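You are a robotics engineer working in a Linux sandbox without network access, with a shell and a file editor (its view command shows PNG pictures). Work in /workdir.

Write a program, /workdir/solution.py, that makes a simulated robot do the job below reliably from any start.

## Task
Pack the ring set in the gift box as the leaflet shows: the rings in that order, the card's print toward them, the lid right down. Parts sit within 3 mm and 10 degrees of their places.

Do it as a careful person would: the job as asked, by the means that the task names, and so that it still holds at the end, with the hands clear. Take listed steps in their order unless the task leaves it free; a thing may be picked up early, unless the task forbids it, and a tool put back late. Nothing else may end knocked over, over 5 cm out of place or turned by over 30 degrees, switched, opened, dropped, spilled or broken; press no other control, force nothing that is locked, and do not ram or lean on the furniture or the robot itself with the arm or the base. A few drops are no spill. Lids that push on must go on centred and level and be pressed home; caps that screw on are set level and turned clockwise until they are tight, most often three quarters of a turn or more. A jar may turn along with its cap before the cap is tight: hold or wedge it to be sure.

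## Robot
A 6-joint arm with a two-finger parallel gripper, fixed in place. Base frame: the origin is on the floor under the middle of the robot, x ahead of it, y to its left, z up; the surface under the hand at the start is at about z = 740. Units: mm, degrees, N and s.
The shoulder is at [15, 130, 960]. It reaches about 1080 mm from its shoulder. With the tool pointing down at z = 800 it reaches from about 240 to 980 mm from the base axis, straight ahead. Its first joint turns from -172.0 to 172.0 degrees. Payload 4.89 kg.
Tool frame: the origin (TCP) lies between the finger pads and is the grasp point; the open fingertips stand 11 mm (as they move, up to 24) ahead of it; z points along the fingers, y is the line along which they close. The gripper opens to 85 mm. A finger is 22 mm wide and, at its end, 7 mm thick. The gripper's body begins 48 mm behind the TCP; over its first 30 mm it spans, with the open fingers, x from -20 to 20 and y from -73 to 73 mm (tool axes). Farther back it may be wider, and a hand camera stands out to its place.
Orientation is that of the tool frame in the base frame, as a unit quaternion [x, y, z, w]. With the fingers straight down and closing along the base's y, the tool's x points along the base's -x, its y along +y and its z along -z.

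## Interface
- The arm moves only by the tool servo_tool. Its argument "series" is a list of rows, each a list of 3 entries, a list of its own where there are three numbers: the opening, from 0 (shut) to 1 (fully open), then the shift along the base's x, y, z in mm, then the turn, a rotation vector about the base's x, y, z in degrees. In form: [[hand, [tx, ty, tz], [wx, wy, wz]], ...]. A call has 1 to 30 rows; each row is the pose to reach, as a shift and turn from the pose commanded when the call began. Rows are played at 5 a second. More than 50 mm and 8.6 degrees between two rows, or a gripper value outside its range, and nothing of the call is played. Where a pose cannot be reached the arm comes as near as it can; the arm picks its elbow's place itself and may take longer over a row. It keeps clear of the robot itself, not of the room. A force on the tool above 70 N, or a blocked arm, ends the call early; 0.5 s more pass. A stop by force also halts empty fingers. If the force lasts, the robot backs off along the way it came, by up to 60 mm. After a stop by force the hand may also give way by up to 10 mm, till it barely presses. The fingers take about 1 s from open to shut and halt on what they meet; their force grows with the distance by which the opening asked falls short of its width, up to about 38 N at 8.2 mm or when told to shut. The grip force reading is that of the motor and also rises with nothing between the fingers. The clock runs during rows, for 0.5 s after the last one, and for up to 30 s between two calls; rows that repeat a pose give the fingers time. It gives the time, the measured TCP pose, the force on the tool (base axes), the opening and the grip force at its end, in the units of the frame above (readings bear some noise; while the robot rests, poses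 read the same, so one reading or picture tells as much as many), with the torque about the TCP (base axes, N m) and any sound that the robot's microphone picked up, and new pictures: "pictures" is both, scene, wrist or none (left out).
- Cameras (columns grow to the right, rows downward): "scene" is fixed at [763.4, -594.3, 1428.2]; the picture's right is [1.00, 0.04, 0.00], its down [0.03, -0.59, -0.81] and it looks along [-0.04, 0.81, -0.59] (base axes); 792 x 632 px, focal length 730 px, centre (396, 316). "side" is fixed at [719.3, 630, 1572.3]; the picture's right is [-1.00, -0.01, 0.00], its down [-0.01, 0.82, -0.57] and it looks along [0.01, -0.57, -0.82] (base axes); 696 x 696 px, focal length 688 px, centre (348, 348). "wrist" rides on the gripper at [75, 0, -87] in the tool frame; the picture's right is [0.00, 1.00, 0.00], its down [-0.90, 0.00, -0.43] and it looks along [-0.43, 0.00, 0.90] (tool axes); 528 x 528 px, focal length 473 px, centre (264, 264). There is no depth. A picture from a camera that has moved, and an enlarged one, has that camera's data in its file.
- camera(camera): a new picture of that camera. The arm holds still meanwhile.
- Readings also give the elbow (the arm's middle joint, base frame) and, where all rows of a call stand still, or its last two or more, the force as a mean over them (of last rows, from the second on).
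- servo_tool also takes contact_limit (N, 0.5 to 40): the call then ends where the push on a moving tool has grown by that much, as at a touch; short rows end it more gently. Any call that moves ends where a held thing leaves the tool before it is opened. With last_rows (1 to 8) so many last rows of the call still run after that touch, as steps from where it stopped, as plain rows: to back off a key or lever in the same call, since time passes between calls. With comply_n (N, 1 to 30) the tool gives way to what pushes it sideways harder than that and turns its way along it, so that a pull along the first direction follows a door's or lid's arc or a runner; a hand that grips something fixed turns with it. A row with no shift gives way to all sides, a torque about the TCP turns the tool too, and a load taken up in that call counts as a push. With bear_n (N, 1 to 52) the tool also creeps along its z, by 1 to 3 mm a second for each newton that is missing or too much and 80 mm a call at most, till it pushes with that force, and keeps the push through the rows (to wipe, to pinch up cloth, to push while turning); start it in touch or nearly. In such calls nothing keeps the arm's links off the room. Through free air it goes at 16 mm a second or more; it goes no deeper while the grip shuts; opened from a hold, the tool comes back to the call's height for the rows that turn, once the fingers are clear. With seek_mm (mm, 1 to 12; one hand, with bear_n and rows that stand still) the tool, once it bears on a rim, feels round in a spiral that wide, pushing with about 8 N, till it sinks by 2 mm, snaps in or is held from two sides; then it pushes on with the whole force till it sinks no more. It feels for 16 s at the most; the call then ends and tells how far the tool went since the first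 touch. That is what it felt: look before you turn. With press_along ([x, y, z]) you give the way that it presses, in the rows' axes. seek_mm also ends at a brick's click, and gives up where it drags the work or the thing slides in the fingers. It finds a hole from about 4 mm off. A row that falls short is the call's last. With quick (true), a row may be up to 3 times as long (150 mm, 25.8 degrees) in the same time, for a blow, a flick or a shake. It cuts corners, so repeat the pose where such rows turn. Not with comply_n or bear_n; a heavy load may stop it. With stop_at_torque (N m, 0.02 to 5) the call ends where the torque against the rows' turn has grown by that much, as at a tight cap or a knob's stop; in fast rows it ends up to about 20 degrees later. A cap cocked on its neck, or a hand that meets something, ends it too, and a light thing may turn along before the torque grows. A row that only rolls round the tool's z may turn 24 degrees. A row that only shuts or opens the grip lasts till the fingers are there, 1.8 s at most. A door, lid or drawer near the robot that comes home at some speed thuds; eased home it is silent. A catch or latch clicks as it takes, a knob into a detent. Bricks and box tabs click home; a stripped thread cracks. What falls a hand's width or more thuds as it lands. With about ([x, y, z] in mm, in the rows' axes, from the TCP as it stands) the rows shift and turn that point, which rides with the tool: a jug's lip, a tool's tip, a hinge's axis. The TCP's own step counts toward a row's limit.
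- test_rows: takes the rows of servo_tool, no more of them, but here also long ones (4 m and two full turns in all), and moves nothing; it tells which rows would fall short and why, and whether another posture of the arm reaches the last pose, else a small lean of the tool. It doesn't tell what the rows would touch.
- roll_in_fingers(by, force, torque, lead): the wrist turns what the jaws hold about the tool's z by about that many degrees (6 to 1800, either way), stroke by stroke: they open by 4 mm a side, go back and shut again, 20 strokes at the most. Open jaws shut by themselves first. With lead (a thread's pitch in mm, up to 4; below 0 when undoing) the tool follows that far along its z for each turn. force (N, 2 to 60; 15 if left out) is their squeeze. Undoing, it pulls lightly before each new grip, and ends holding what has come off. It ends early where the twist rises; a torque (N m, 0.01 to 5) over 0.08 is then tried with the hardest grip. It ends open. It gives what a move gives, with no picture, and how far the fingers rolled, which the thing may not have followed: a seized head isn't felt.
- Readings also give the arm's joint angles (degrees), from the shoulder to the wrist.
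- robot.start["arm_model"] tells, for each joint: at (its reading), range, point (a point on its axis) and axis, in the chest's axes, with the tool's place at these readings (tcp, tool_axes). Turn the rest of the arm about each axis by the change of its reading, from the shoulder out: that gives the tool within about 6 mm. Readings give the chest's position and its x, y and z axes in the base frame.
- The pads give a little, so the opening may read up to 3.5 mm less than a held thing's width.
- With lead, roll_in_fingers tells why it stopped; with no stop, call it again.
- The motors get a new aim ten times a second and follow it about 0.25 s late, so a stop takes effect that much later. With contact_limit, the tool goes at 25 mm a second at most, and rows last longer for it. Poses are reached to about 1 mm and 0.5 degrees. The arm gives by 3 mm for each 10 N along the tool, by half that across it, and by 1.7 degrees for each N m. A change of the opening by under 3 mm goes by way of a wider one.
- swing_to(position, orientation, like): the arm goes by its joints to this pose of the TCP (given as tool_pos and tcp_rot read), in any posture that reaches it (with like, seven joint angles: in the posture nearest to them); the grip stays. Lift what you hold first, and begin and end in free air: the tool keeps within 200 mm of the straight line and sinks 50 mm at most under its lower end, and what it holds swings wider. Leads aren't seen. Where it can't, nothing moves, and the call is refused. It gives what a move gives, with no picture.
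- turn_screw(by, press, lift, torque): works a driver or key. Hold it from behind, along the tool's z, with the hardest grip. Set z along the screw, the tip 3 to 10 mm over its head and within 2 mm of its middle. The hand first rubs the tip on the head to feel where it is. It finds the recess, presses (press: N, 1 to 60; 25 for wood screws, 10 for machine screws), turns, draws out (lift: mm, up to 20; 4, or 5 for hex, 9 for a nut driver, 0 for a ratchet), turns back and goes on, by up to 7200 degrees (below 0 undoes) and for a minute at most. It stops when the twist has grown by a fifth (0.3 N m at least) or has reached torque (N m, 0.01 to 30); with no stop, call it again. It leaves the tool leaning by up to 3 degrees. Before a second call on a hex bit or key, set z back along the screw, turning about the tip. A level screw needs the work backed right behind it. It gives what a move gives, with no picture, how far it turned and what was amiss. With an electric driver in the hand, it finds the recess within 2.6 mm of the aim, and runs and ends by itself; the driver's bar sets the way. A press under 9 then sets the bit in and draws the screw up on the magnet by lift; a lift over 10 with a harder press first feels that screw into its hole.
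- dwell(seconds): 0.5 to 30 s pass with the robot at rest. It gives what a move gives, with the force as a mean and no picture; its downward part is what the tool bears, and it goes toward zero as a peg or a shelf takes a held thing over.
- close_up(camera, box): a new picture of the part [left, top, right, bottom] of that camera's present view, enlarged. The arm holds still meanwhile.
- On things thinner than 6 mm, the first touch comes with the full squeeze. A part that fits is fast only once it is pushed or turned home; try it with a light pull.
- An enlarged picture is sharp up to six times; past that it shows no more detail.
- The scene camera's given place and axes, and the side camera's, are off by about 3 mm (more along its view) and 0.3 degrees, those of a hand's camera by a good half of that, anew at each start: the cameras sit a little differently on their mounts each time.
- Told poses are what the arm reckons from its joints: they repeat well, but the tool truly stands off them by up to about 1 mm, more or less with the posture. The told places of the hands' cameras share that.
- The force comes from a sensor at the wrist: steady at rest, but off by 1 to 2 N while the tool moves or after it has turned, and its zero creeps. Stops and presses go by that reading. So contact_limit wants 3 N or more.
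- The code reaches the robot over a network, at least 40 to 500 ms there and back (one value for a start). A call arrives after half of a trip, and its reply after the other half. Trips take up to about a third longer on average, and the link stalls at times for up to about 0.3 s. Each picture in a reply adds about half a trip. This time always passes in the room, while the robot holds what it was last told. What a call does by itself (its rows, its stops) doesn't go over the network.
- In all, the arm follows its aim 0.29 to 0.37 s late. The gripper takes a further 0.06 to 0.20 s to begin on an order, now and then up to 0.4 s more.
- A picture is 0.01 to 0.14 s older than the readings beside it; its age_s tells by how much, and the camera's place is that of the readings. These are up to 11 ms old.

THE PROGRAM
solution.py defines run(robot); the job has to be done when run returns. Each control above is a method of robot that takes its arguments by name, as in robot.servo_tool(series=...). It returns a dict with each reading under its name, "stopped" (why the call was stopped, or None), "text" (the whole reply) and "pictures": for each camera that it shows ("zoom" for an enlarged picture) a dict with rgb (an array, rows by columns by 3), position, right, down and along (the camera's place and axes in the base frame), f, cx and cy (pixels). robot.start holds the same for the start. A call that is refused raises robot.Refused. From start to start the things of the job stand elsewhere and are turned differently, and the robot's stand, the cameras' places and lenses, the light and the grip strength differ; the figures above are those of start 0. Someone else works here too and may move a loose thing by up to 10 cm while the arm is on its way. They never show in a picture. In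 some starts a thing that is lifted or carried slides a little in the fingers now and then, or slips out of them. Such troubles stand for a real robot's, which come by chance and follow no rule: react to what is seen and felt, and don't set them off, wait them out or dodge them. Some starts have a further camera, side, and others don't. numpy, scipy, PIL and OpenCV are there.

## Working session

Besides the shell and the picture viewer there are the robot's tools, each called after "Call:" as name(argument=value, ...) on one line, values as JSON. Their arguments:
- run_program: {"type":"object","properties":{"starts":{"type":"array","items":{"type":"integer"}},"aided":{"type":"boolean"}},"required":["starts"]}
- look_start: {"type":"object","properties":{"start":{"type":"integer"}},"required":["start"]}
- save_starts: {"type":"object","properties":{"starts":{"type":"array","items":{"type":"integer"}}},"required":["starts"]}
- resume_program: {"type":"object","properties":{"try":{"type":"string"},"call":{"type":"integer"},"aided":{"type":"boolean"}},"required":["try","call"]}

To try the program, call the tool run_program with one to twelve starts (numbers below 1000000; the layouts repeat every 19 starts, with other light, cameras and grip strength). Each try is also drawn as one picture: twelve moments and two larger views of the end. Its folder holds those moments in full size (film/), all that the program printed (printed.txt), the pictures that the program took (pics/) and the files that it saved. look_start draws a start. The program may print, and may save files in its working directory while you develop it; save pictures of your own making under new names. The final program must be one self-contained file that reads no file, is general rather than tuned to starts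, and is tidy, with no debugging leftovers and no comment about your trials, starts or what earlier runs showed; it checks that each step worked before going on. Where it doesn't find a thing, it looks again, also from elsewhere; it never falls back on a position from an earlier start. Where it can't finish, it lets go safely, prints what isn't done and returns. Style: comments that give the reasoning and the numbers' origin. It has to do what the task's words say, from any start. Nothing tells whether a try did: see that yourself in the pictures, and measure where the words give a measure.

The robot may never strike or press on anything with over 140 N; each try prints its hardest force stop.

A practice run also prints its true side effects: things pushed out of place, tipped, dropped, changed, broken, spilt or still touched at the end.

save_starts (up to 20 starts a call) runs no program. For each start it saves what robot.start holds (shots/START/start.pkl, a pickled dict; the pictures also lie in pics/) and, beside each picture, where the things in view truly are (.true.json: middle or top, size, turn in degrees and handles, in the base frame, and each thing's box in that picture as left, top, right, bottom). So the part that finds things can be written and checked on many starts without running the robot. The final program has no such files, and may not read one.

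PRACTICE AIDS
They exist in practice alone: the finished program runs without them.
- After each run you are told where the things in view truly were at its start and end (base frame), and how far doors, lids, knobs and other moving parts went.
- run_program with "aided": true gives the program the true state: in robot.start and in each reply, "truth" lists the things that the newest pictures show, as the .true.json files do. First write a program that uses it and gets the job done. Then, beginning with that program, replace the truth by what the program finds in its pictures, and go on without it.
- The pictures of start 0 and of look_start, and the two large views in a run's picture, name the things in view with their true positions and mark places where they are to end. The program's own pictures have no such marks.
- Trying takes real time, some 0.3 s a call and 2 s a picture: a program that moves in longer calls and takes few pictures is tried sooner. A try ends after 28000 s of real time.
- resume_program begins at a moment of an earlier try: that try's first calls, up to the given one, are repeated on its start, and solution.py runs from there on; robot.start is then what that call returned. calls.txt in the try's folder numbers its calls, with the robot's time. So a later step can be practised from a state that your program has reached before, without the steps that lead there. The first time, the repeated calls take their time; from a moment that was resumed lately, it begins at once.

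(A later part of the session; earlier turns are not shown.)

```bash
cd /workdir; sed -n 1060,1590p solution.py
```

```text
            box = [int(round(edge)) for edge in np.r_[middle - half, middle + half]]
            reply = self.robot.close_up(camera=camera, box=box)
            # In glaring light an enlargement washes out sooner than the whole picture does.
            if share > .4 and (reply["pictures"]["zoom"]["rgb"].min(2) > 248).mean() > .4:
                reply = self.robot.camera(camera=camera)
        view = View(next(iter(reply["pictures"].values())), self.mount_error[camera])
        if camera == "wrist":  # the camera's place is told more finely than the tool's
            self.aim = view.told @ inv(WRIST_CAMERA)
            self.bias = self.aim[:3, 3] - self.reading["tool_pos"]
        view.blocks = placed(self.aim, hand_blocks(self.width))
        return view


# ------------------------------------------------------------------------- the bench
OUTLINES = {"box": box_outline, "pad": pad_outline, "card": card_outline, "lid": lid_outline,
            "holder": holder_outline, **dict.fromkeys(STONE_COLOURS, ring_outline)}
SIZES = {"box": BOX, "pad": PAD, "card": CARD, "lid": LID, "holder": HOLDER, "rack": RACK}
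RING_BLOCKS = [(pose(), (2 * BAND, 2 * BAND_HALF_WIDTH, 2 * BAND)),
               (shift(0, 0, STONE_Z), 2 * STONE)]
BLOCKS = {**{name: [(pose(), size)] for name, size in SIZES.items()},
          **dict.fromkeys(STONE_COLOURS, RING_BLOCKS)}
# Right fits agree by 0.85 or more, the faint lid's by 0.75; wrong ones by far less.
SURE = {"box": .7, "pad": .7, "card": .75, "lid": .6, **dict.fromkeys(STONE_COLOURS, .8)}
# Side of the enlarged picture that holds a part with some room round it.
SPANS = {"box": 160, "pad": 160, "card": 100, "lid": 175, **dict.fromkeys(STONE_COLOURS, 64)}
# How far each part goes into its opening; the lid goes over the pad, down to the box's rim.
DEPTHS = {"pad": BOX[2] - BOX_FLOOR, "card": CARD_SLOT_DEPTH, "lid": BOX_FLOOR + PAD[2] - BOX[2],
          **dict.fromkeys(STONE_COLOURS, RING_SLOT_DEPTH)}
PAD_IN_BOX = shift(0, 0, BOX_FLOOR + (PAD[2] - BOX[2]) / 2)
SEARCHES = {"box": box_candidates, "pad": pad_candidates, "card": card_candidates,
            "lid": lid_candidates}
LOOKS = {"box": lambda *_: True, "pad": functools.partial(is_pale, PAD), "card": is_card,
         "lid": functools.partial(is_pale, LID)}
MEASURES = {"box": measure_box,
            "pad": functools.partial(measure_block, pad_candidates, PAD, pad_body_outline),
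            "card": functools.partial(measure_block, card_candidates, CARD, card_outline),
            "lid": functools.partial(measure_block, lid_candidates, LID, lid_outline),
            **{colour: functools.partial(measure_ring, colour=colour) for colour in STONE_COLOURS}}


def lowest_point(name, T):
    if name not in STONE_COLOURS:
        return apply(T, corners(BLOCKS[name][0][1]))[:, 2].min()
    band = apply(T, band_curve(64)[0])[:, 2].min() - BAND_HALF_WIDTH * abs(T[2, 1])
    return min(band, apply(T, stone_surface(-T[2, :3]))[2])


def highest_point(name, T):
    return -lowest_point(name, spin(X, 180) @ T)


class Bench:
    """What stands where. It moves the wrist camera about to find that out."""

    def __init__(self, arm):
        self.arm = arm
        self.board = self.leaflet = self.grey = None
        self.things = {}    # name -> pose when last measured
        self.ways = {}      # name -> from where to where it was last carried
        self.misses = []    # the tool's poses at which a grip has failed
        self.overview = []  # the latest pictures of the whole board

    def supposing(self, things):
        """The same bench with other things on it, to plan ahead."""
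        other = copy.copy(self)
        other.things = things
        return other

    # ---- room to move
    def floors(self, rise=0.0):
        """Table and board; the board a little wider, for the error of its pose."""
        board = shift(0, 0, rise) @ self.board
        return [(board @ shift(0, 0, -BOARD[2] - 200), (3000, 3000, 400)),
                (board @ shift(0, 0, -BOARD[2] / 2), BOARD + (3, 3, 0))]

    def obstacles(self, *but):
        blocks = []
        if self.leaflet is not None:
            blocks.append((self.leaflet @ shift(0, 0, -40), (LEAFLET[0] + 30, LEAFLET[1] + 20, 96)))
        for name, T in self.things.items():
            if name not in but:
                blocks += placed(T, BLOCKS[name])
        return blocks

    @property
    def card_in_holder(self):
        return self.things["holder"] @ shift(0, 0, (HOLDER[2] + CARD[2]) / 2 - HOLDER_SLOT_DEPTH)

    def effort(self, tool, angles=None):
        """Degrees that the joints turn to reach a pose; None if the arm has no room there."""
        goal = self.arm.joints_for(tool)
        if goal is None:
            return None
        # The wrist's three housings each fit in a ball of 75 mm radius.
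        wrist = np.r_[self.arm.forward(goal)[1][4:6], [apply(tool, (0, 0, -242))]]
        if clearance(wrist, self.floors() + self.obstacles()).min() < 85:
            return None
        return np.abs(goal - (self.arm.reading["joint angles"] if angles is None else angles)).max()

    def go(self, tool, hanging=0.0):
        """Travel to a pose with the fingers, or what hangs so far below the TCP, clear."""
        tops = [BOARD_Z + LID[2]] + [highest_point(name, T) for name, T in self.things.items()]
        if not (hanging or {"pad", "lid"} <= set(self.things)):  # one may have fallen on its end
            tops.append(BOARD_Z + LID[0])
        self.arm.travel(tool, max(tops) + 10 + max(28, hanging))

    # ---- looking
    def look_at(self, point, distance, lean, dislike):
        """Aim the wrist camera at a point, leaning by about that much from straight down.

        dislike(camera pose) weighs the directions to look from, in degrees of detour.
        """
        skin, options = hand_skin(FULL_OPENING)[::3], []
        for more, yaw in itertools.product((0, 12, 24), range(0, 360, 30)):
            camera = (shift(*point) @ spin(Z, heading(self.board[:3, 1]) + yaw)
                      @ spin(Y, 180 - lean - more) @ spin(Z, 90) @ shift(0, 0, -distance))
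            tool = camera @ inv(WRIST_CAMERA)
            effort = self.effort(tool)
            if effort is not None and clearance(apply(tool, skin), self.obstacles()).min() > 20:
                options.append((.3 * effort + 3 * more + dislike(camera), tool))
        if not options:
            raise Trouble("no place to look from")
        self.go(min(options, key=lambda option: option[0])[1])
        if self.arm.opening < FULL_OPENING:
            self.arm.set_opening(FULL_OPENING)

    def look_along_board(self, x, y, distance, lean, yaw=0):
        """A whole picture of a place on the board, looking toward its y turned by yaw."""
        wanted = (self.board @ spin(Z, yaw))[:3, 1]
        self.look_at(apply(self.board, (x, y, 0)), distance, lean,
                     lambda camera: -400 * unit(camera[:2, 1]) @ wanted[:2])
        return self.arm.view()

    def find_board(self):
        """The board's rough pose from the fixed cameras, or else from high above."""
        for bearing in (None, 0, 30, -30):
            if bearing is not None:
                self.arm.travel(spin(Z, bearing) @ shift(480, 0, 1200) @ spin(Y, 180), 0)
            rating, board = max((found for camera in self.arm.lenses
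                                 for found in board_candidates(self.arm.view(camera))),
                                key=lambda found: found[0])
            if rating > .5:
                # Its front, with the rack, is toward the robot.
                self.board = board if board[:3, 1] @ board[:3, 3] > 0 else board @ spin(Z, 180)
                return
        raise Stuck("the packing board is not to be seen")

    def survey(self, round_=0, enlarged=False):
        """Pictures of the board and the table round it; later rounds look from elsewhere.

        Enlarged, their quarters show even the sliver of a stone that its band covers.
        """
        y, lean, yaw = ((-25, 5, 0), (-90, 20, -90), (-70, 20, 90), (50, 15, 0))[round_]
        self.overview = []
        for x in (-240, -30, 200):
            view = self.look_along_board(x, y, 390, lean, yaw)
            self.overview.append(view)
            for quarter in itertools.product((.25, .75), repeat=2) if enlarged else ():
                middle = view.at_height(view.size * quarter, BOARD_Z)
                self.overview.append(self.arm.view("wrist", middle, .6 * view.depth(middle)))

    def get_bearings(self):
        """Find board, leaflet and box, and calibrate the wrist camera. Gives the rings' order."""
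        self.find_board()
        view = self.look_along_board(0, 0, 390, 5)
        self.grey = np.median(view.flattened(view.rgb, self.board, (300, 160), 3), (0, 1))
        self.grey *= min(1, 255 / 1.4 / self.grey.max())  # white stands out even where it clips
        order = self.study_leaflet()
        others = (self.look_along_board(0, 0, 390, 15, yaw) for yaw in (0, 60, -60))
        if not any(map(self.calibrate, itertools.chain([view], others))):
            raise Stuck("the gift box is not to be seen")
        if not any(map(self.measure_board, range(4))):
            raise Stuck("the board's edges are not to be seen")
        return order

    def calibrate(self, overview):
        """Measure the box and the wrist camera's mount together. Tells whether they fit.

        The fingers show where the camera sits; the box, seen from three sides, how it points.
        """
        arm, views, fingers = self.arm, [], []
        near = box_candidates(overview, self.grey, self.board[:3, 3], 500)[0][1][:3, 3]
        x, y, _ = apply(inv(self.board), near)
        for yaw in (90, 0, -90):
            views.append(self.look_along_board(x, y, 210, 25.5, yaw))
            fingers.append((views[-1], finger_outline(arm.width), arm.aim))
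            views.append(arm.view("wrist", near, SPANS["box"]))
        arm.set_opening(40)
        views.append(arm.view())
        fingers.append((views[-1], finger_outline(arm.width), arm.aim))
        fit_mount(views, fingers)
        _, box = measure_box(views[1::2], self.grey, near)
        error, box = fit_mount(views, fingers, box_outline, box)
        # Each picture has to agree: the box may have been moved between them.
        if (agreement(box_outline, box, views) < SURE["box"]
                or any(agreement(box_outline, box, [view]) < .4 for view in views)):
            return False
        arm.mount_error["wrist"] = error
        self.things["box"] = turned_like(level(box), self.board)
        return True

    def measure_board(self, round_):
        """Fit the board, which gives rack and card holder too. Tells whether its edges show."""
        self.survey(round_)
        self.board[2, 3] = lowest_point("box", self.things["box"])
        guesses = [self.board @ shift(x, y, 0) for x in range(-24, 25, 8) for y in (-8, 0, 8)]
        rating, board = best_fit(board_outline, guesses, self.overview, (12, 10) + NARROWING,
                                 (30, 30, .01, .001, .001, 5))
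        if rating < .4:
            return False
        self.board = level(board)
        self.things.update(rack=self.board @ shift(*RACK_AT), holder=self.board @ shift(*HOLDER_AT))
        return True

    def study_leaflet(self):
        for x, y in ((0, 300), (120, 280), (-100, 280), (60, 360)):
            view = self.look_along_board(x, y, 600, 42)
            self.leaflet = find_leaflet(view, self.grey, self.board)
            order = self.leaflet is not None and read_leaflet(view, self.grey, self.leaflet)
            if order:
                return order
        raise Stuck("the leaflet cannot be read")

    def likely_places(self, name):
        """Where the overview shows something like that part, most likely first."""
        rated, printed = [], [(self.leaflet, (LEAFLET[0] + 20, LEAFLET[1] + 20, 6))]
        for view in self.overview:
            if name in STONE_COLOURS:
                found = [(area, shift(*view.at_height(pixel, BOARD_Z + 8)))
                         for area, pixel in stone_sightings(view, self.grey, name)]
            else:
                found = SEARCHES[name](view, self.grey, view.at_height(view.centre, BOARD_Z), 520)
            if name == "lid":  # other things show four edges too, but not the lid's body
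                found = [best_fit(lid_outline, tipped(T, LID), self.overview, NARROWING[:7])
                         for _, T in found]
            for rating, T in found:
                below = view.at_height([view.project(T[:3, 3])], TABLE_Z)
                if rating > .3 and not hidden(below, view.eye, printed)[0]:
                    rated.append((rating, T))
        return [T[:3, 3] for _, T in distinct(rated, 2, 25, 180)]

    def has_room(self, name, T):
        """Whether a block at that pose rests on something without being sunk into it."""
        block = T, SIZES[name]
        solid = self.floors() + [(self.things["rack"], RACK)]
        fixtures = self.obstacles(*set(self.things) - {"rack", "holder"})
        box = self.things.get("box", pose())[:3, 3]
        return (clearance(block_skin(block, 8), solid).min() > -4
                and lowest_point(name, T) < BOARD_Z + 55  # the top of the packed set
                and clearance(T[:3, 3], fixtures) > -2
                and (name in ("pad", "box") or block_distance(box, block) > 0))

    def readings(self, name, views, near, expected, earlier):
        """(rating, pose) by ever wider searches: the expected pose, level ones, any at all.

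        The wider the search, the better a wrong pose may agree by chance, and the more
        is taken off its rating, unless it was found with fewer pictures too (earlier).
        """
        outline = pad_body_outline if name == "pad" else OUTLINES[name]

        def rate(T):
            if T is None:
                return 0
            if name in STONE_COLOURS:  # known by its stone's colour, even if a slot hides the rest
                return agreement(outline, T, views, slack=True)
            likely = self.has_room(name, T) and LOOKS[name](views, self.grey, T)
            return agreement(outline, T, views, .5, slack=True) if likely else 0

        if expected is not None:
            T = fit(outline, expected, views, NARROWING[4:] + (.5,), (1, 1, 1, 3, 3, 3))
            yield rate(T) + .08, T
        _, T = MEASURES[name](views, self.grey, near)
        yield rate(T), T
        if name in ("pad", "card", "lid"):
            fits = [fit(outline, guess, views, NARROWING[3:])
                    for guess in tumbled_blocks(views, SIZES[name], self.floors())]
            _, T = polished(outline, sorted(fits, key=rate)[-1:], views, CLOSE, BLOCK_HOPS, .6)
            if T is not None:
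                doubt = .03 if any(within(T, other, 2, 181) for other in earlier) else .1
                yield rate(T) - doubt, T if T[2, 2] > 0 else T @ spin(X, 180)
                earlier.append(T)

    def measure(self, name, near, expected=None, span=None):
        """Look at a place from two sides or more. Tells whether the part is there."""
        views, earlier, blocks, span = [], [], self.obstacles(name, "lid"), span or SPANS[name]
        small = span <= SPANS["card"]
        probes = near + corners((14, 14, 14)) * small

        def dislike(camera):
            sight = camera[:3, 2]
            alike = max((sight @ view.camera[:3, 2] for view in views), default=0)
            cost = 1200 * max(0, alike - .8) + 60 * hidden(probes, camera[:3, 3], blocks).mean()
            if name == "card" and expected is not None:  # see its two faces in turn
                cost += 200 * ((-1) ** len(views) * sight @ expected[:3, 1] < .25)
            return cost

        for count in range(1, 5):
            self.look_at(near, 200 if small else 225, 35 if name == "card" else 28, dislike)
            views.append(self.arm.view("wrist", near, span))
            views[-1].blocks += blocks
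            if count == 1:
                continue
            best = 0
            for rating, T in self.readings(name, views, near, expected, earlier):
                if rating > SURE[name] - .05 * (count - 2):
                    self.things[name] = (by_its_print(views, self.grey, T) if name == "card" else
                                         by_its_slots(views, T) if name == "pad" else T)
                    return True
                best = max(best, rating)
            if best < .35 and count > 1 + (span > SPANS[name]):
                break
        return False

    def locate(self, name, hint=None):
        """Measure a part where it was, at the hint, where it fell, or where a survey shows it."""
        was = self.things.get(name, self.card_in_holder if name == "card" else None)
        for _, T in distinct([(0, T) for T in (was, hint) if T is not None], 2, 2, 5):
            if self.measure(name, T[:3, 3] + 4 * Z, T):
                return
        self.things.pop(name, None)
        if name in self.ways and name not in STONE_COLOURS:
            start, end = self.ways[name]
            for x, y, _ in np.linspace(end, start, int(np.linalg.norm(end - start) / 100 + 1.6)):
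                if self.measure(name, np.array([x, y, BOARD_Z + 20]), span=240):
                    return
        for round_ in range(4):
            if round_ or not self.overview:
                self.survey(round_, enlarged=name in STONE_COLOURS)
            if any(self.measure(name, near) for near in self.likely_places(name)):
                return
        raise Stuck(f"the {title(name)} is not to be seen")

    def still_there(self, name):
        T = self.things[name]
        for view in self.overview:
            if name in STONE_COLOURS:
                stone = apply(T, Z * STONE_Z)
                if any(np.linalg.norm(view.at_height(pixel, stone[2]) - stone) < 7
                       for _, pixel in stone_sightings(view, self.grey, name)):
                    return True
            elif view.shows(T[:3, 3], 40):
                view = copy.copy(view)
                view.blocks = view.blocks + self.obstacles(name, "lid")
                if agreement(OUTLINES[name], T, [view], slack=True) > SURE[name] / 2:
                    return True
        return False


# ----------------------------------------------------------------------------- grips
class Grip:
    """A way to hold a part: the tool's pose in the part's frame, and how it rates.

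    The pads close along `closing` on `point`, which lies `depth` behind the fingertips
    and `aside` off the fingers' middle. They come and go `spare` wider than the part.
    For a pinch, the tips first go on down by feel to what the part lies on.
    """

    def __init__(self, point, closing, approach, width, depth, aside, spare, cost, pinch=False):
        axes = np.stack([np.cross(closing, approach), closing, approach], 1)
        self.planned = pose(axes, point) @ shift(-aside, 0, depth - fingertip(width))
        self.tool = self.planned  # until it is measured in the fingers
        self.width, self.spare, self.cost, self.pinch = width, spare, cost, pinch
        self.least = max(width - 3.5, width / 3)  # the pads give, so the opening reads less

    def displaced(self, move, cost, give=0):
        """The same grip elsewhere on the part, at a further cost; it may close `give` farther."""
        other = copy.copy(self)
        other.planned = other.tool = move @ self.tool
        other.cost, other.least = self.cost + cost, self.least - give
        return other


def leaning(axis, degrees, way=-Z):
    return apply(spin(axis, degrees), way)


def face_grips(size, depth, spares, offsets, leans, face=Z):
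    """Grips across a block from one of its long faces, leaning along its length."""
    closing = np.cross(face, X)
    for way, lean, x, spare in itertools.product((1, -1), leans, offsets, spares):
        # The tips' lower corner is what goes `depth` below the face.
        height = np.abs(face) @ size / 2 - depth + 11 * abs(np.sin(np.radians(lean)))
        yield Grip(x * X + height * face, way * closing, leaning(closing, lean, -face),
                   np.abs(closing) @ size, 0, 0, spare,
                   .7 * abs(lean) + abs(x) + 10 * (spare < spares[0]))


# (depth, aside) at the corners of the tips: a slanting finger gets low with those alone.
CORNER_HOLDS = [(edge, side * (11 - edge)) for edge in (5, 3.5, 2.6, 2.1, 1.7) for side in (1, -1)]


def stone_grips(leans):
    """Across the stone: the only grip that leaves room for the rings in the next slots."""
    for way, lean, aside, spare in itertools.product((1, -1), leans, (0, 4, -4, 7, -7), (9, 4)):
        yield Grip(Z * STONE_Z, way * Y, leaning(Y, lean), 11, 5, aside, spare,
                   min(abs(lean), 60) / 2 + 2 * abs(aside) + 8 * (spare < 9))


def band_grips():
    """Across the band's two flat sides, from any direction: for rings that lie or lean."""
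    for way, lean, height, (depth, aside), spare in itertools.product(
            (1, -1), range(0, 360, 10), (2, 5), CORNER_HOLDS + [(5, 0), (2.5, 0)], (9, 4)):
        yield Grip(Z * height, way * X, leaning(X, lean), 2 * BAND, depth, aside, spare,
                   30 / depth + abs(aside) / 2 + height + 8 * (spare < 9))


def hoop_grips():
    """Across the band's width, away from the stone: for rings that stand on their side."""
    for way, lean, spare in itertools.product((1, -1), range(90, 271, 15), (9, 4)):
        approach = leaning(Y, lean)
        yield Grip(-4 * Z - 4 * approach, way * Y, approach, 2 * BAND_HALF_WIDTH, 0, 0, spare,
                   25 + 8 * (spare < 9))


def span_grips():
    """Down on a lying ring and across it at any angle: for tight places."""
    band, normals = band_curve(64)
    rim = np.r_[band, stone_surface(normals)] * [1, 0, 1]
    for closing in (leaning(Y, angle) for angle in range(0, 360, 15)):
        ends = rim[np.argsort(rim @ closing)[[0, -1]]]
        width, skew = (round(np.ptp(ends @ way), 1) for way in (closing, np.cross(closing, Y)))
        # A lying ring rests on band and stone, and so slopes by 9 degrees.
        for side, slope, aside, spare in itertools.product((Y, -Y), (-9, 9), (0, 1, -1), (9, 4)):
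            if skew < width / 3:  # or it would twist out of the fingers
                yield Grip(ends.mean(0), leaning(X, slope, closing), leaning(X, slope, side), width,
                           2, aside * (8 - skew / 2), spare,
                           30 + 2 * skew + 6 * abs(aside) + 8 * (spare < 9), pinch=True)


def edge_grips():
    """Across a fallen card, wherever its edges stand free: the tips are too round to pinch it."""
    holds = ((5, 0), (5, 7), (5, -7), (5, 10), (5, -10), (2.6, 8.4), (2.6, -8.4))
    for way, closing, lean, end, (depth, aside), spare in itertools.product(
            (1, -1), (X, Z), np.arange(0, 360, 22.5), (0, .5, -.5, 1, -1), holds, (7, 4)):
        along = X + Z - closing
        yield Grip(end * along * (CARD / 2 - 1.5), way * closing, leaning(closing, lean, Y),
                   closing @ CARD, depth, aside, spare,
                   20 + 8 * abs(end) + abs(aside) + 4 * (5 - depth) + 8 * (spare < 7))


def askew_grips(size):
    """Rolled by 22 degrees, to reach a block that leans away. It may right itself in the grip."""
    extra = size[2] / 5  # what its upper corner adds to its width
    for grip in face_grips(size + Y * extra, 15, (16,), (0, 20, -20), (0, 15, -15, 30, -30)):
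        yield from (grip.displaced(spin(X, roll), 40, extra) for roll in (22, -22))


def wall_grips():
    """On one wall of a lid that lies open side up, with no room beside the other."""
    wall = np.array([LID[0], LID_WALL, LID[2]])
    for grip, side in itertools.product(face_grips(wall, 14, (9,), (0,), (0, 25, -25)), (1, -1)):
        yield grip.displaced(shift(0, side * (LID[1] - LID_WALL) / 2, 0), 90)


def final_grips(name):
    """The grips with which a part can go into its place; those that lean reach farther."""
    leans, offsets = (0, 10, -10, 20, -20, 32, -32), (0, 12, -12, 25, -25)
    if name == "pad":  # 10 mm of it stand above the box's rim
        return list(face_grips(PAD, 8, (16, 7), offsets, leans))
    if name == "lid":
        return list(face_grips(LID, 20, (16, 7), offsets, leans))
    if name == "card":  # held high, so that the fingers' backs stay above the stones
        return [*face_grips(CARD, 9, (7, 4), offsets[:1], leans), *edge_grips()]
    return list(stone_grips(range(-45, 46, 15)))


def all_grips(name):
    """Also the grips for moving a part aside, or turning it by up to a right angle."""
    leans = (0, 45, -45)
    if name in STONE_COLOURS:
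        more = [band_grips(), span_grips(), hoop_grips(), stone_grips((60, -60, 90, -90))]
    elif name == "card":
        more = [face_grips(CARD, 12, (9,), (0, 12, -12, 24, -24), leans, face) for face in (Z, -Z)]
    else:
        more = [face_grips(SIZES[name], 19, (16, 7), (0, 25, -25), leans, face)
                for face in (Z, -Z, Y, -Y)]
        more += [askew_grips(SIZES[name]), wall_grips() if name == "lid" else ()]
    return final_grips(name) + list(itertools.chain(*more))


def backed_off(tool, distance):
    """The pose that much higher, moved so that the pads slide along what they held."""
    closing = tool[:3, 1]
    return shift(*distance * unit(Z - closing * closing[2])) @ tool


def slant_cost(tool):
    return (180 - tilt(tool)) ** 2 / 100


@functools.lru_cache(maxsize=None)
def swept_skin(width, spare):
    return np.r_[hand_skin(width + spare), hand_skin(width)]


def tightness(tool, grip, floors, blocks):
    """A cost for the hand's lack of room at a pose; infinite if it has none."""
    skin = swept_skin(grip.width, grip.spare)
    points = apply(tool, skin)
    if clearance(points, floors).min() < .6:
        return np.inf
    # Parts of the hand far from the tips are known less well, and swing wider.
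    doubt = np.clip(-skin[:, 2] / 15, 0, 6)
    room = (clearance(points, blocks) - doubt).min()
    return np.inf if room < .4 else 30 / min(room, 5) - 6


def plan(bench, name, grips, goals, limit=140):
    """The cheapest (grip, goal) under the limit with room for the hand at both ends, or None."""
    part, blocks = bench.things[name], bench.obstacles(name)
    # The arm's idea of height drifts by up to 1 mm over the table. The part rests on
    # board or table, so it shows their height right here.
    low = lowest_point(name, part) - bench.board[2, 3]
    rise = min((low, low + BOARD[2]), key=abs)
    floors = bench.floors(rise if abs(rise) < 2 else 0)
    least, best = limit, None
    ranked = sorted(((grip.cost + slant_cost(part @ grip.tool)
                      + min(slant_cost(goal @ grip.tool) for goal in goals), grip)
                     for grip in grips), key=lambda option: option[0])
    for cost, grip in ranked:
        if cost > least:
            break
        tool = part @ grip.tool
        # With the camera on the hand's lower side, the last look would be a grazing one.
        cost += tightness(tool, grip, floors, blocks) + 40 * max(0, -tool[2, 0])
        cost += sum(20 * within(tool, miss, 2, 6) for miss in bench.misses)
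        if cost >= least or None in (bench.effort(tool), bench.effort(backed_off(tool, 35))):
            continue
        cost += bench.effort(tool) / 60
        angles = bench.arm.joints_for(tool)
        for goal in goals:
```

```bash
cd /workdir; sed -n 1590,2105p solution.py
```

```text
        for goal in goals:
            total = cost + tightness(goal @ grip.tool, grip, bench.floors(), blocks)
            effort = bench.effort(goal @ grip.tool, angles) if total < least else None
            if effort is not None and total + effort / 20 < least:
                least, best = total + effort / 20, (grip, goal)
    return best


def free_spot(bench, name):
    """The place on the board, near its middle, with the most room round the part."""
    spots = np.array([(x, y, 5) for x in range(-180, 190, 10) for y in range(-60, 60, 10)])
    half = X * (0 if name in STONE_COLOURS else (LID[0] - LID[1]) / 2)
    ends = apply(bench.board, [spots - half, spots, spots + half])
    room = clearance(ends, bench.obstacles(name)).min(0)
    x, y, _ = spots[np.argmax(np.minimum(room, 60) - np.abs(spots[:, 0]) / 12)]
    return bench.board @ shift(x, y, 0)


def resting_poses(bench, name):
    """Groups of poses to set a part down in: first upright on a free spot, or in its holder.

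    The others are for what one grip cannot turn that far. A ring is laid down, or set
    down leaning by 40 degrees so that it falls flat. Pad and lid go on end or side; the
    card is laid across its holder, where its edges stand free.
    """
    ring = name in STONE_COLOURS
    spots = [free_spot(bench, name) @ spin(Z, yaw) for yaw in range(0, 360, 30 if ring else 180)]
    if ring:
        lies = pose(bench.things[name][:3, :3])
        toppling = [spin(np.cross(lies[:3, 1], Z), roll) @ lies for roll in (40, -40)]
        choices = [(spots, [pose()]), (spots, [spin(X, 81), spin(X, -81)]), (spots, toppling)]
    elif name == "card":
        slots = [bench.card_in_holder @ shift(0, 0, -CARD[2] / 2) @ spin(Z, a) for a in (0, 180)]
        tops = [bench.things["holder"] @ shift(0, 0, HOLDER[2] / 2) @ spin(Z, a) for a in (90, -90)]
        choices = [(slots, [pose()]), (tops, [spin(X, 90), spin(X, -90)]), (slots, [spin(X, 180)])]
    else:
        choices = [(spots, [pose()]), (spots, [spin(Y, 90), spin(Y, -90)]),
                   (spots, [spin(X, roll) for roll in (90, -90, 180)])]
    return [[place @ shift(0, 0, -lowest_point(name, turn)) @ turn
             for place in places for turn in turns] for places, turns in choices]


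def plan_aside(bench, name, grips):
    """A plan that sets a part upright, else one after which that is possible, else any."""
    upright, *others = resting_poses(bench, name)
    for limit in (90, 140):  # costs above 90 mean a hand that leans by over 50 degrees
        found, detour = plan(bench, name, grips, upright, limit), None
        if found and not any(within(goal, bench.things[name], 8, 20) for goal in upright):
            return found
        for goals in others:
            is_new = not any(within(goal, bench.things[name], 8, 20) for goal in goals)
            while found := goals and plan(bench, name, grips, goals, limit):
                later = bench.supposing({**bench.things, name: found[1]})
                if plan(later, name, all_grips(name), upright, limit):
                    return found
                detour = detour or is_new and found
                goals = [goal for goal in goals if not within(goal, found[1], 20, 40)]
        if detour:
            return detour
    return None


class Slides:
    """Plans how the lid's rim moves a card that has fallen flat on the mat.

    Set over the card, the lid takes it along to where its top edge stands out over the
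    board's front edge. The lid's poses form a grid of 10 degrees by 3 mm by 3 mm.
    """
    OVERHANG = 11  # the fingers need 8 mm; at 16 the card would tip over

    def __init__(self, bench):
        self.board, self.blocks = bench.board, bench.obstacles("card", "lid")
        x, y = np.mgrid[-240:241, -111:112]
        ground = clearance(apply(self.board, np.dstack([x, y, 0 * x + 5])), self.blocks)
        room = []
        for turn in (spin(Z, yaw) for yaw in range(0, 360, 10)):
            footprint = np.zeros((129, 129), np.uint8)
            footprint[tuple(np.int32(block_skin((turn, LID), 3) + 64.5).T[:2])] = 1
            on_board = (np.abs(x) < 215) & (np.abs(y) < 106 - 40 * abs(turn[1, 0]))
            room.append((cv2.erode(np.float32(ground), footprint) * on_board)[::3, ::3])
        room = np.array(room)
        toll = np.where(room > 1.5, 8 / np.clip(room, 1, 8), np.inf)
        # Ways end facing the front, 36 mm short of it: the last push squares the card up.
        self.cost = np.full(room.shape, np.inf)
        self.cost[18, :, 14] = toll[18, :, 2:14].sum(1)
        for _ in range(120):
            self.cost = np.minimum(self.cost, minimum_filter(self.cost, 3, mode="wrap") + toll)

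    def lid_at(self, cell):
        yaw, x, y = cell
        return self.board @ shift(3 * x - 240, 3 * y - 111, LID[2] / 2) @ spin(Z, 10 * yaw)

    def around(self, cell, reach):
        """The cells near that one from which a way leads to the edge, cheapest first."""
        steps = itertools.product((-1, 0, 1), *[range(-reach, reach + 1)] * 2)
        cells = [tuple(np.add(cell, step) % self.cost.shape) for step in steps]
        return sorted((c for c in cells if self.cost[c] < np.inf), key=lambda c: self.cost[c])

    def to_edge(self, card):
        """The lid's way and the card's last pose; None if the lid does not fit over it."""
        lies = inv(self.board) @ card
        middle = (heading(lies[:3, 2]) - 90) / 10, (lies[0, 3] + 240) / 3, (lies[1, 3] + 111) / 3
        for cell in self.around(np.int32(np.round(middle)), 7):
            inside = apply(inv(self.lid_at(cell)) @ card, corners(CARD))
            if (np.abs(inside) < LID / 2 - LID_WALL - 2)[:, :2].all():
                cells = [cell]
                while self.cost[self.around(cells[-1], 1)[0]] < self.cost[cells[-1]]:
                    cells.append(self.around(cells[-1], 1)[0])
                way = [self.lid_at(cell) for cell in cells]
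                end = way[-1] @ shift(0, (BOARD[1] - CARD[2]) / 2 + self.OVERHANG - 69, 0)
                play = (LID[1] - CARD[2]) / 2 - LID_WALL
                way += Arm.straight(way[-1], end @ shift(0, play, 0), 3)
                face = spin(Y, 180) if card[2, 1] > 0 else pose()
                return way, end @ shift(0, 0, (CARD[1] - LID[2]) / 2) @ face @ spin(X, -90)
        return None

    def clear(self, card):
        """The same for a push with the lid's corner, to where the lid fits over the card."""
        lengths, slants = (15, 30, 50, 70, 95), (0, 20, -20)
        for slant, length, side in itertools.product(slants, lengths, (X, -X, Z, -Z)):
            push = unit(card[:3, :3] @ leaning(Y, slant, side) * [1, 1, 0])
            end = shift(*length * push) @ card
            if not (self.is_free(Arm.straight(card, end, 5), CARD, -1) and self.to_edge(end)):
                continue
            behind = card[:3, 3] - push * (np.abs(side) @ CARD / 2 + 4) / np.cos(np.radians(slant))
            for yaw in heading(push) + np.r_[45:180:15, 0:45:15]:
                tips = apply(spin(Z, yaw), corners(LID))
                x, y, _ = behind - tips[np.argmax(tips @ push)]
                start = shift(x, y, self.board[2, 3] + LID[2] / 2) @ spin(Z, yaw)
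                way = [start] + Arm.straight(start, shift(*(length + 4) * push) @ start, 3)
                on_card = block_distance(apply(card, corners(CARD)) + 5 * Z, (start, LID)).min() < 2
                if self.is_free(way, LID, 1.5) and not on_card:
                    return way, end
        return None

    def is_free(self, way, size, margin):
        skin = block_skin((pose(), size), 8)
        return all(clearance(apply(T, skin), self.blocks).min() > margin for T in way)


# --------------------------------------------------------------------------- the job
class Packer:
    """Picks the parts up and puts them in their places."""

    def __init__(self, robot):
        self.arm = Arm(robot)
        self.bench = Bench(self.arm)
        self.order = []               # the rings from left to right
        self.packed = []              # the parts seen to be in their places
        self.unseen = set()           # the things that were looked for in vain
        self.held = self.grip = None  # the name of the part in the fingers, and its Grip
        self.source = None            # the pose from which it was taken

    def homes(self, name):
        """Where a part belongs; rings and lid may go in either way round."""
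        things = self.bench.things
        if name == "pad":
            return [turned_like(things["box"], self.bench.board) @ PAD_IN_BOX]
        seat = level(things["pad"] @ shift(0, 0, PAD[2] / 2)) @ shift(0, 0, -DEPTHS[name])
        if name == "card":
            return [seat @ shift(0, CARD_SLOT_Y, CARD[2] / 2)]
        if name == "lid":
            home = seat @ shift(0, 0, LID[2] / 2)
        else:
            home = seat @ shift((self.order.index(name) - 1.5) * RING_PITCH, RING_SLOT_Y, BAND)
        return [home, home @ spin(Z, 180)]

    def is_home(self, name):
        """Within the task's 3 mm; pad and lid must lie quite flat.

        The card's slot lets it lean by 6 degrees at most, however much it may seem to.
        """
        bench, things = self.bench, self.bench.things
        limits = {"pad": (2, 2), "lid": (2.5, 3), "card": (2.8, 12)}.get(name, (2.5, 8))

        def near(*bounds):
            return any(within(things[name], home, *bounds) for home in self.homes(name))

        if near(7, 14) and not near(*limits):  # the box may have been nudged along with it
            for each in ("box" if name == "pad" else "pad", name):
                bench.measure(each, things[each][:3, 3], things[each])
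        return near(*limits)

    # ---- handling
    def holding(self):
        return self.grip.least < self.arm.width < self.grip.width + 3

    def check_hold(self):
        if not self.holding():
            raise Trouble(f"the {title(self.held)} is not in the fingers")

    def clear_of(self, name, tool):
        """The pose above that one at which the fingertips are 10 mm over the part."""
        top = highest_point(name, self.bench.things[name])
        return backed_off(tool, max(30, top + 35 - tool[2, 3]))

    def pick(self, name, grip):
        arm, bench = self.arm, self.bench
        part = bench.things[name]
        arm.set_opening(grip.width + grip.spare)
        bench.go(self.clear_of(name, part @ grip.tool))
        # A last look: the part may have been moved, and this posture has its own error.
        view = arm.view("wrist", part[:3, 3], SPANS[name])
        view.blocks += bench.obstacles(name, "lid")
        rating, part = refit(OUTLINES[name], part, view, (.3, .3, .15, .05, .05, .1))
        if rating < (.55 if name in STONE_COLOURS else .3):  # of the card, one edge may show
            raise Trouble(f"the {title(name)} is no longer where it was")
        bench.misses.append(part @ grip.tool)  # until the grip is felt to hold
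        for height, stride in ((6, 5), (0, 2)):
            if arm.move(backed_off(part @ grip.tool, height), stride, contact_limit=6):
                raise Trouble(f"the fingers met something on the way to the {title(name)}")
        if grip.pinch:
            arm.move(backed_off(arm.aim, -5), 1, contact_limit=4)
            arm.move(arm.measured)
            grip.planned = grip.tool = inv(part) @ arm.aim
        arm.set_opening(grip.width - 6)  # squeezes with about 25 N
        self.held, self.grip, self.source = name, grip, part
        del bench.things[name]
        self.check_hold()
        bench.misses.pop()
        arm.move(backed_off(arm.aim, 20), 4)
        self.check_hold()

    def sight_target(self, target, held):
        """Look at what the held part goes into or over, with every camera.

        Gives the shift from the target's noted pose to its pose as seen from here, and the
        fixed cameras' pictures, set right on it. So the arm's and cameras' errors drop out.
        """
        arm, bench, name = self.arm, self.bench, self.held
        noted, outline = bench.things[target], OUTLINES[target]
        in_front = bench.obstacles(target, "lid") + placed(held, BLOCKS[name]) * (name != "lid")
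        view = arm.view("wrist", noted[:3, 3], 130)
        view.blocks += in_front
        rating, seen = refit(outline, noted, view, (.3, .3, .05, .01, .01, .1))
        drift, views = seen @ inv(noted) if rating > .55 else pose(), []
        for camera in arm.fixed_cameras:
            view = arm.view(camera, noted[:3, 3] + 20 * Z, max(130, SPANS[name]))
            hand, view.blocks = view.blocks, view.blocks + in_front
            error, _ = fit_mount([view], [(view, OUTLINES[known], drift @ bench.things[known])
                                          for known in {"box", target}])
            if agreement(outline, drift @ noted, [view]) > .6:
                arm.mount_error[camera] = error
                view.blocks = hand + bench.obstacles("lid")
                views.append(view)
        if rating < .55 and not views:
            raise Trouble(f"the {target} is no longer where it was")
        return drift, views

    def sight_held(self, goal, target=None):
        """Measure how the part sits in the fingers; gives the goal as now seen.

        The wrist camera sees a ring or the card only edge-on; over the box the fixed
        cameras add the view from the side.
        """
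        arm, name, outline = self.arm, self.held, OUTLINES[self.held]
        views = [arm.view("wrist", (arm.aim @ inv(self.grip.tool))[:3, 3], SPANS[name])]
        guess = arm.aim @ inv(self.grip.tool)
        if target:
            drift, more = self.sight_target(target, guess)
            goal, views = drift @ goal, views + more
        # A domed stone can tip between the pads; any part can slide and swing along them.
        pads = arm.aim @ shift(0, 0, fingertip(self.grip.width) - 4.5)
        tips = [spin(X, a) for a in (range(-12, 13, 3) if name in STONE_COLOURS else [0])]
        slides = [shift(x, 0, z) @ spin(Y, swing)
                  for x in (-4, 0, 4) for z in (-4, 0, 4) for swing in (-25, -12, 0, 12, 25)]
        tip, twist = (4, 1.5) if name in STONE_COLOURS else (.1, .1)
        tight, loose = (.7, .2, .7, tip, 3, twist), (2, .2, 2, tip, 8, 2 * twist)
        rating, part = best_fit(outline, [guess], views, CLOSE, tight, pads)
        around = arm.aim @ inv(self.grip.planned)
        for moves, reaches, freedom in ((tips, CLOSE, tight), (slides, NARROWING[4:], loose),
                                        (tips, CLOSE, tight)):
            guesses = [pads @ move @ inv(pads) @ around for move in moves]
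            _, other = best_fit(outline, guesses, views, reaches, freedom, pads)
            other = best_fit(outline, [other], views, CLOSE, tight, pads)
            if other[0] > rating + .04:
                rating, part = other
            if rating > SURE[name] - .1:
                break
            around = part if moves is slides else around
        if rating < SURE[name] / 2:
            raise Trouble(f"the {title(name)} does not show in the fingers")
        self.grip.tool = inv(part) @ arm.aim
        return goal

    def carry(self, goal, above):
        tool = shift(0, 0, above) @ goal @ self.grip.tool
        hanging = max(T[2, 3] - lowest_point(self.held, T @ inv(self.grip.tool))
                      for T in (self.arm.aim, tool))
        self.bench.go(tool, hanging)
        self.check_hold()

    def lower(self, goal, depth):
        """Bring the part down by feel, into an opening that deep. Tells whether it went in."""
        arm, tool = self.arm, goal @ self.grip.tool
        if arm.move(shift(0, 0, depth + 4) @ tool, 3, contact_limit=4):
            return False
        arm.settle(shift(0, 0, depth + 2.5) @ tool, goal[:3, 1])
        # The arm gives by 1.2 mm before the touch is felt, hence the aim below the seat.
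        arm.move(shift(0, 0, -2.5) @ tool, 1, contact_limit=4)
        # Only the card, held by its flat faces, can be rubbed about without tipping.
        if self.held == "card" and depth and abs((arm.measured - tool)[2, 3] - depth) < 4:
            arm.seek()
        if 1.5 < (arm.measured - tool)[2, 3] < depth - 4:  # it has entered but rubs
            arm.move(shift(0, 0, -3) @ tool, 1, contact_limit=10)
        short = (arm.measured - tool)[2, 3]
        arm.move(arm.measured)  # take the load off, or the hand springs down as it opens
        return short < depth / 3

    def let_go(self):
        arm, name = self.arm, self.held
        self.bench.things[name] = arm.aim @ inv(self.grip.tool)
        self.bench.ways[name], self.held = (self.source[:3, 3], arm.aim[:3, 3]), None
        arm.set_opening(self.grip.width + self.grip.spare)
        arm.move(self.clear_of(name, arm.aim), 6)

    def insert(self, goal, depth, target):
        """Put the held part into an opening; if it lands on the rim, try a little to each side."""
        # The lid has to pass over the card and the rings first.
        above = depth + (CARD[2] - CARD_SLOT_DEPTH + 6 if self.held == "lid" else 10)
        self.carry(goal, above)
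        for x, y in ((0, 0), (0, 0), (0, .6), (0, -.6), (.8, 0), (-.8, 0), (0, 1.2), (0, -1.2)):
            seen = self.sight_held(goal, target)
            if gap(shift(0, 0, above) @ seen @ self.grip.tool, self.arm.aim)[1] > 3:
                self.arm.move(shift(0, 0, above) @ seen @ self.grip.tool, 3)  # it had swung
                seen = self.sight_held(goal, target)
            if self.lower(seen @ shift(x, y, 0), depth):
                self.let_go()
                return
            self.arm.move(shift(0, 0, above) @ seen @ self.grip.tool, 3)
            self.check_hold()
        raise Trouble(f"the {title(self.held)} does not go in")

    def set_down(self, goal, into_holder=True):
        if into_holder and self.held == "card" and abs(goal[2, 1]) < .5:
            self.insert(goal, HOLDER_SLOT_DEPTH, "holder")
            return
        self.carry(goal, 15)
        with contextlib.suppress(Trouble):  # if it does not show, it is set down by feel alone
            self.sight_held(goal)
        self.check_hold()
        self.lower(goal, 0)
        self.let_go()

    def touch_lid(self, tool, force):
        """Go down on the lid with shut fingers. Gives their tips' height, or None with no touch."""
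        arm, above = self.arm, self.clear_of("lid", tool)
        arm.set_opening(0)
        self.bench.go(above)
        met = arm.move(tool, 1.5, contact_limit=force)
        height = apply(arm.measured, Z * fingertip(0))[2]
        arm.move(above, 6)
        return height if met else None

    def press_lid_home(self):
        """Press on the lid's middle. Tells whether its top is then felt to be right down."""
        things, home = self.bench.things, self.homes("lid")[0]
        tool = min((home @ grip.tool for grip in face_grips(LID, 8, (0,), (0,), (0,))),
                   key=lambda T: gap(T, self.arm.aim)[1])
        height = self.touch_lid(tool, 15)
        if height is None:
            raise Trouble("the lid is not felt on the box")
        proud = height - highest_point("lid", home)
        things["lid"] = shift(0, 0, proud) @ things["lid"]
        return abs(proud) < 2

    def empty_hand(self, put_back=False):
        """After a mishap: get clear, and set what is still in the fingers aside or back."""
        arm, bench, name = self.arm, self.bench, self.held
        arm.play([arm.aim] * 4)  # fingers that have lost a part take a while to shut
        if name and not self.holding():
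            bench.ways[name], self.held = (self.source[:3, 3], arm.aim[:3, 3]), None
            arm.set_opening(arm.width + self.grip.spare)
        arm.move(backed_off(arm.aim, 30), 6)
        if self.held:
            bench.things[name] = arm.aim @ inv(self.grip.tool)
            found = not put_back and plan_aside(bench, name, [self.grip])
            del bench.things[name]
            self.set_down(found[1] if found else self.source, into_holder=bool(found))

    def move_aside(self, name):
        found = plan_aside(self.bench, name, all_grips(name))
        if found:
            self.pick(name, found[0])
            self.set_down(found[1])
        return bool(found)

    def slide_card(self):
        """Fingertips ride over a flat card, but the lid's rim moves it. Tells whether it can."""
        arm, bench = self.arm, self.bench
        card, slides = bench.things["card"], Slides(bench)
        on_mat = abs(card[2, 1]) > .98 and abs(card[2, 3] - bench.board[2, 3]) < 4
        slide = on_mat and (slides.to_edge(card) or slides.clear(card))
        if not slide:
            return False
        bench.locate("lid")
        for way in (slide[0], [T @ spin(Z, 180) for T in slide[0]]):
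            # Held by its top 8 mm, so that the fingers pass over the pad.
            grips = [grip for grip in face_grips(LID, 8, (16, 7), (0,), (0, 15, -15, 30, -30))
                     if all(bench.effort(T @ grip.tool) is not None for T in way[::2])]
            found = plan(bench, "lid", grips, way[:1])
            if found:
                break
        else:
            return self.move_aside("lid")
        self.pick("lid", found[0])
        self.carry(way[0], 15)
        self.sight_held(way[0])
        self.lower(way[0], 0)
        # Half a millimetre below the touch, the rim bears on the mat with 1 to 2 N.
        hold = shift(0, 0, (arm.aim - way[0] @ self.grip.tool)[2, 3] - .5) @ self.grip.tool
        bench.things["card"], bench.ways["card"] = slide[1], (card[:3, 3], slide[1][:3, 3])
        tools = [T @ hold for leg in zip(way, way[1:]) for T in arm.straight(*leg, 5)]
        if arm.play(tools, contact_limit=10):
            raise Trouble("the lid met something on the mat")
        self.empty_hand()
        return True

    def advance(self, name):
        """Put a part in its place, or else do what makes that possible."""
        things, homes = self.bench.things, self.homes(name)

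        def packing(bench):
            return plan(bench, name, final_grips(name), homes)

        def moving(bench):
            return plan_aside(bench, name, all_grips(name))

        found = packing(self.bench)
        if found and name == "lid" and not self.touch_lid(things[name] @ found[0].tool, 4):
            things[name] = things[name] @ spin(X, 180)  # being clear, it looks the same upside down
        elif found:
            self.pick(name, found[0])
            self.insert(found[1], DEPTHS[name], "box" if name == "pad" else "pad")
        elif not (self.make_room(name, homes[0], packing) or self.move_aside(name)
                  or name == "card" and self.slide_card()
                  or self.make_room(name, things[name], moving)):
            raise Trouble(f"the fingers can get no hold of the {title(name)}")

    def make_room(self, name, place, planner):
        """Move a loose part away from a place, if such parts are what foils the planner."""
        things = self.bench.things
        distances = {other: gap(place, things[other])[0] for other in self.steps
                     if other in things and other not in (name, *self.packed)}
        loose = sorted((other for other in distances if distances[other] < 130), key=distances.get)
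        cleared = self.bench.supposing({key: T for key, T in things.items() if key not in loose})
        return bool(loose and planner(cleared)) and any(map(self.move_aside, loose))

    def take_stock(self):
        """Look over the table, and measure each thing that is not where it was last seen."""
        bench = self.bench
        bench.survey()
        names = [name for name in ("pad", "box", *STONE_COLOURS, "card", "lid")
                 if not (bench.still_there(name) if name in bench.things else name in self.unseen)]
        for name in names:
            try:
                bench.locate(name, self.hint(name))
            except Stuck:  # it is looked for again when it is needed
                self.unseen.add(name)
        for name in {"box", "pad"} - set(bench.things):
            raise Stuck(f"the {name} is not to be seen")

    def hint(self, name):
        """Where a part is if it has dropped into its place, or has been moved with the box."""
        things = self.bench.things
        if name == "box":
            return things["pad"] @ inv(PAD_IN_BOX) if self.packed and "pad" in things else None
        known = ("box" if name == "pad" else "pad") in things
        return self.homes(name)[0] if known and name in self.bench.ways else None

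    def pack(self, name):
        """Work on a part until it is seen to be in its place."""
        bench, stale = self.bench, name not in self.packed
        for _ in range(14):
            try:
                if self.held:
                    self.empty_hand()
                if stale:
                    self.take_stock()
                    stale = False
                bench.locate(name, self.hint(name))
                if self.is_home(name) and (name != "lid" or self.press_lid_home()):
                    return
                self.advance(name)
            except Trouble as trouble:
                print(f"Trying again: {trouble}.")
                stale = True
            bench.overview = []
        raise Stuck(f"the {title(name)} could not be put in its place")

    @property
    def steps(self):
        return ["pad", *self.order, "card", "lid"]

    def run(self):
        self.order = self.bench.get_bearings()
        print("The leaflet's order:", ", ".join(self.order))
        for name in self.steps:
            if name == "lid":  # what it will cover has to be right first
                for earlier in self.packed:
                    self.pack(earlier)
            self.pack(name)
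            self.packed.append(name)
            print(f"The {title(name)} is in its place.")


def run(robot):
    packer = Packer(robot)
    try:
        packer.run()
    except (Stuck, Trouble, robot.Refused) as trouble:
        missing = [title(name) for name in packer.steps if name not in packer.packed]
        print(f"Giving up: {trouble}. Not packed: {', '.join(missing)}.")
        for put_back in (False, True):
            with contextlib.suppress(Trouble, robot.Refused):
                packer.empty_hand(put_back)
```

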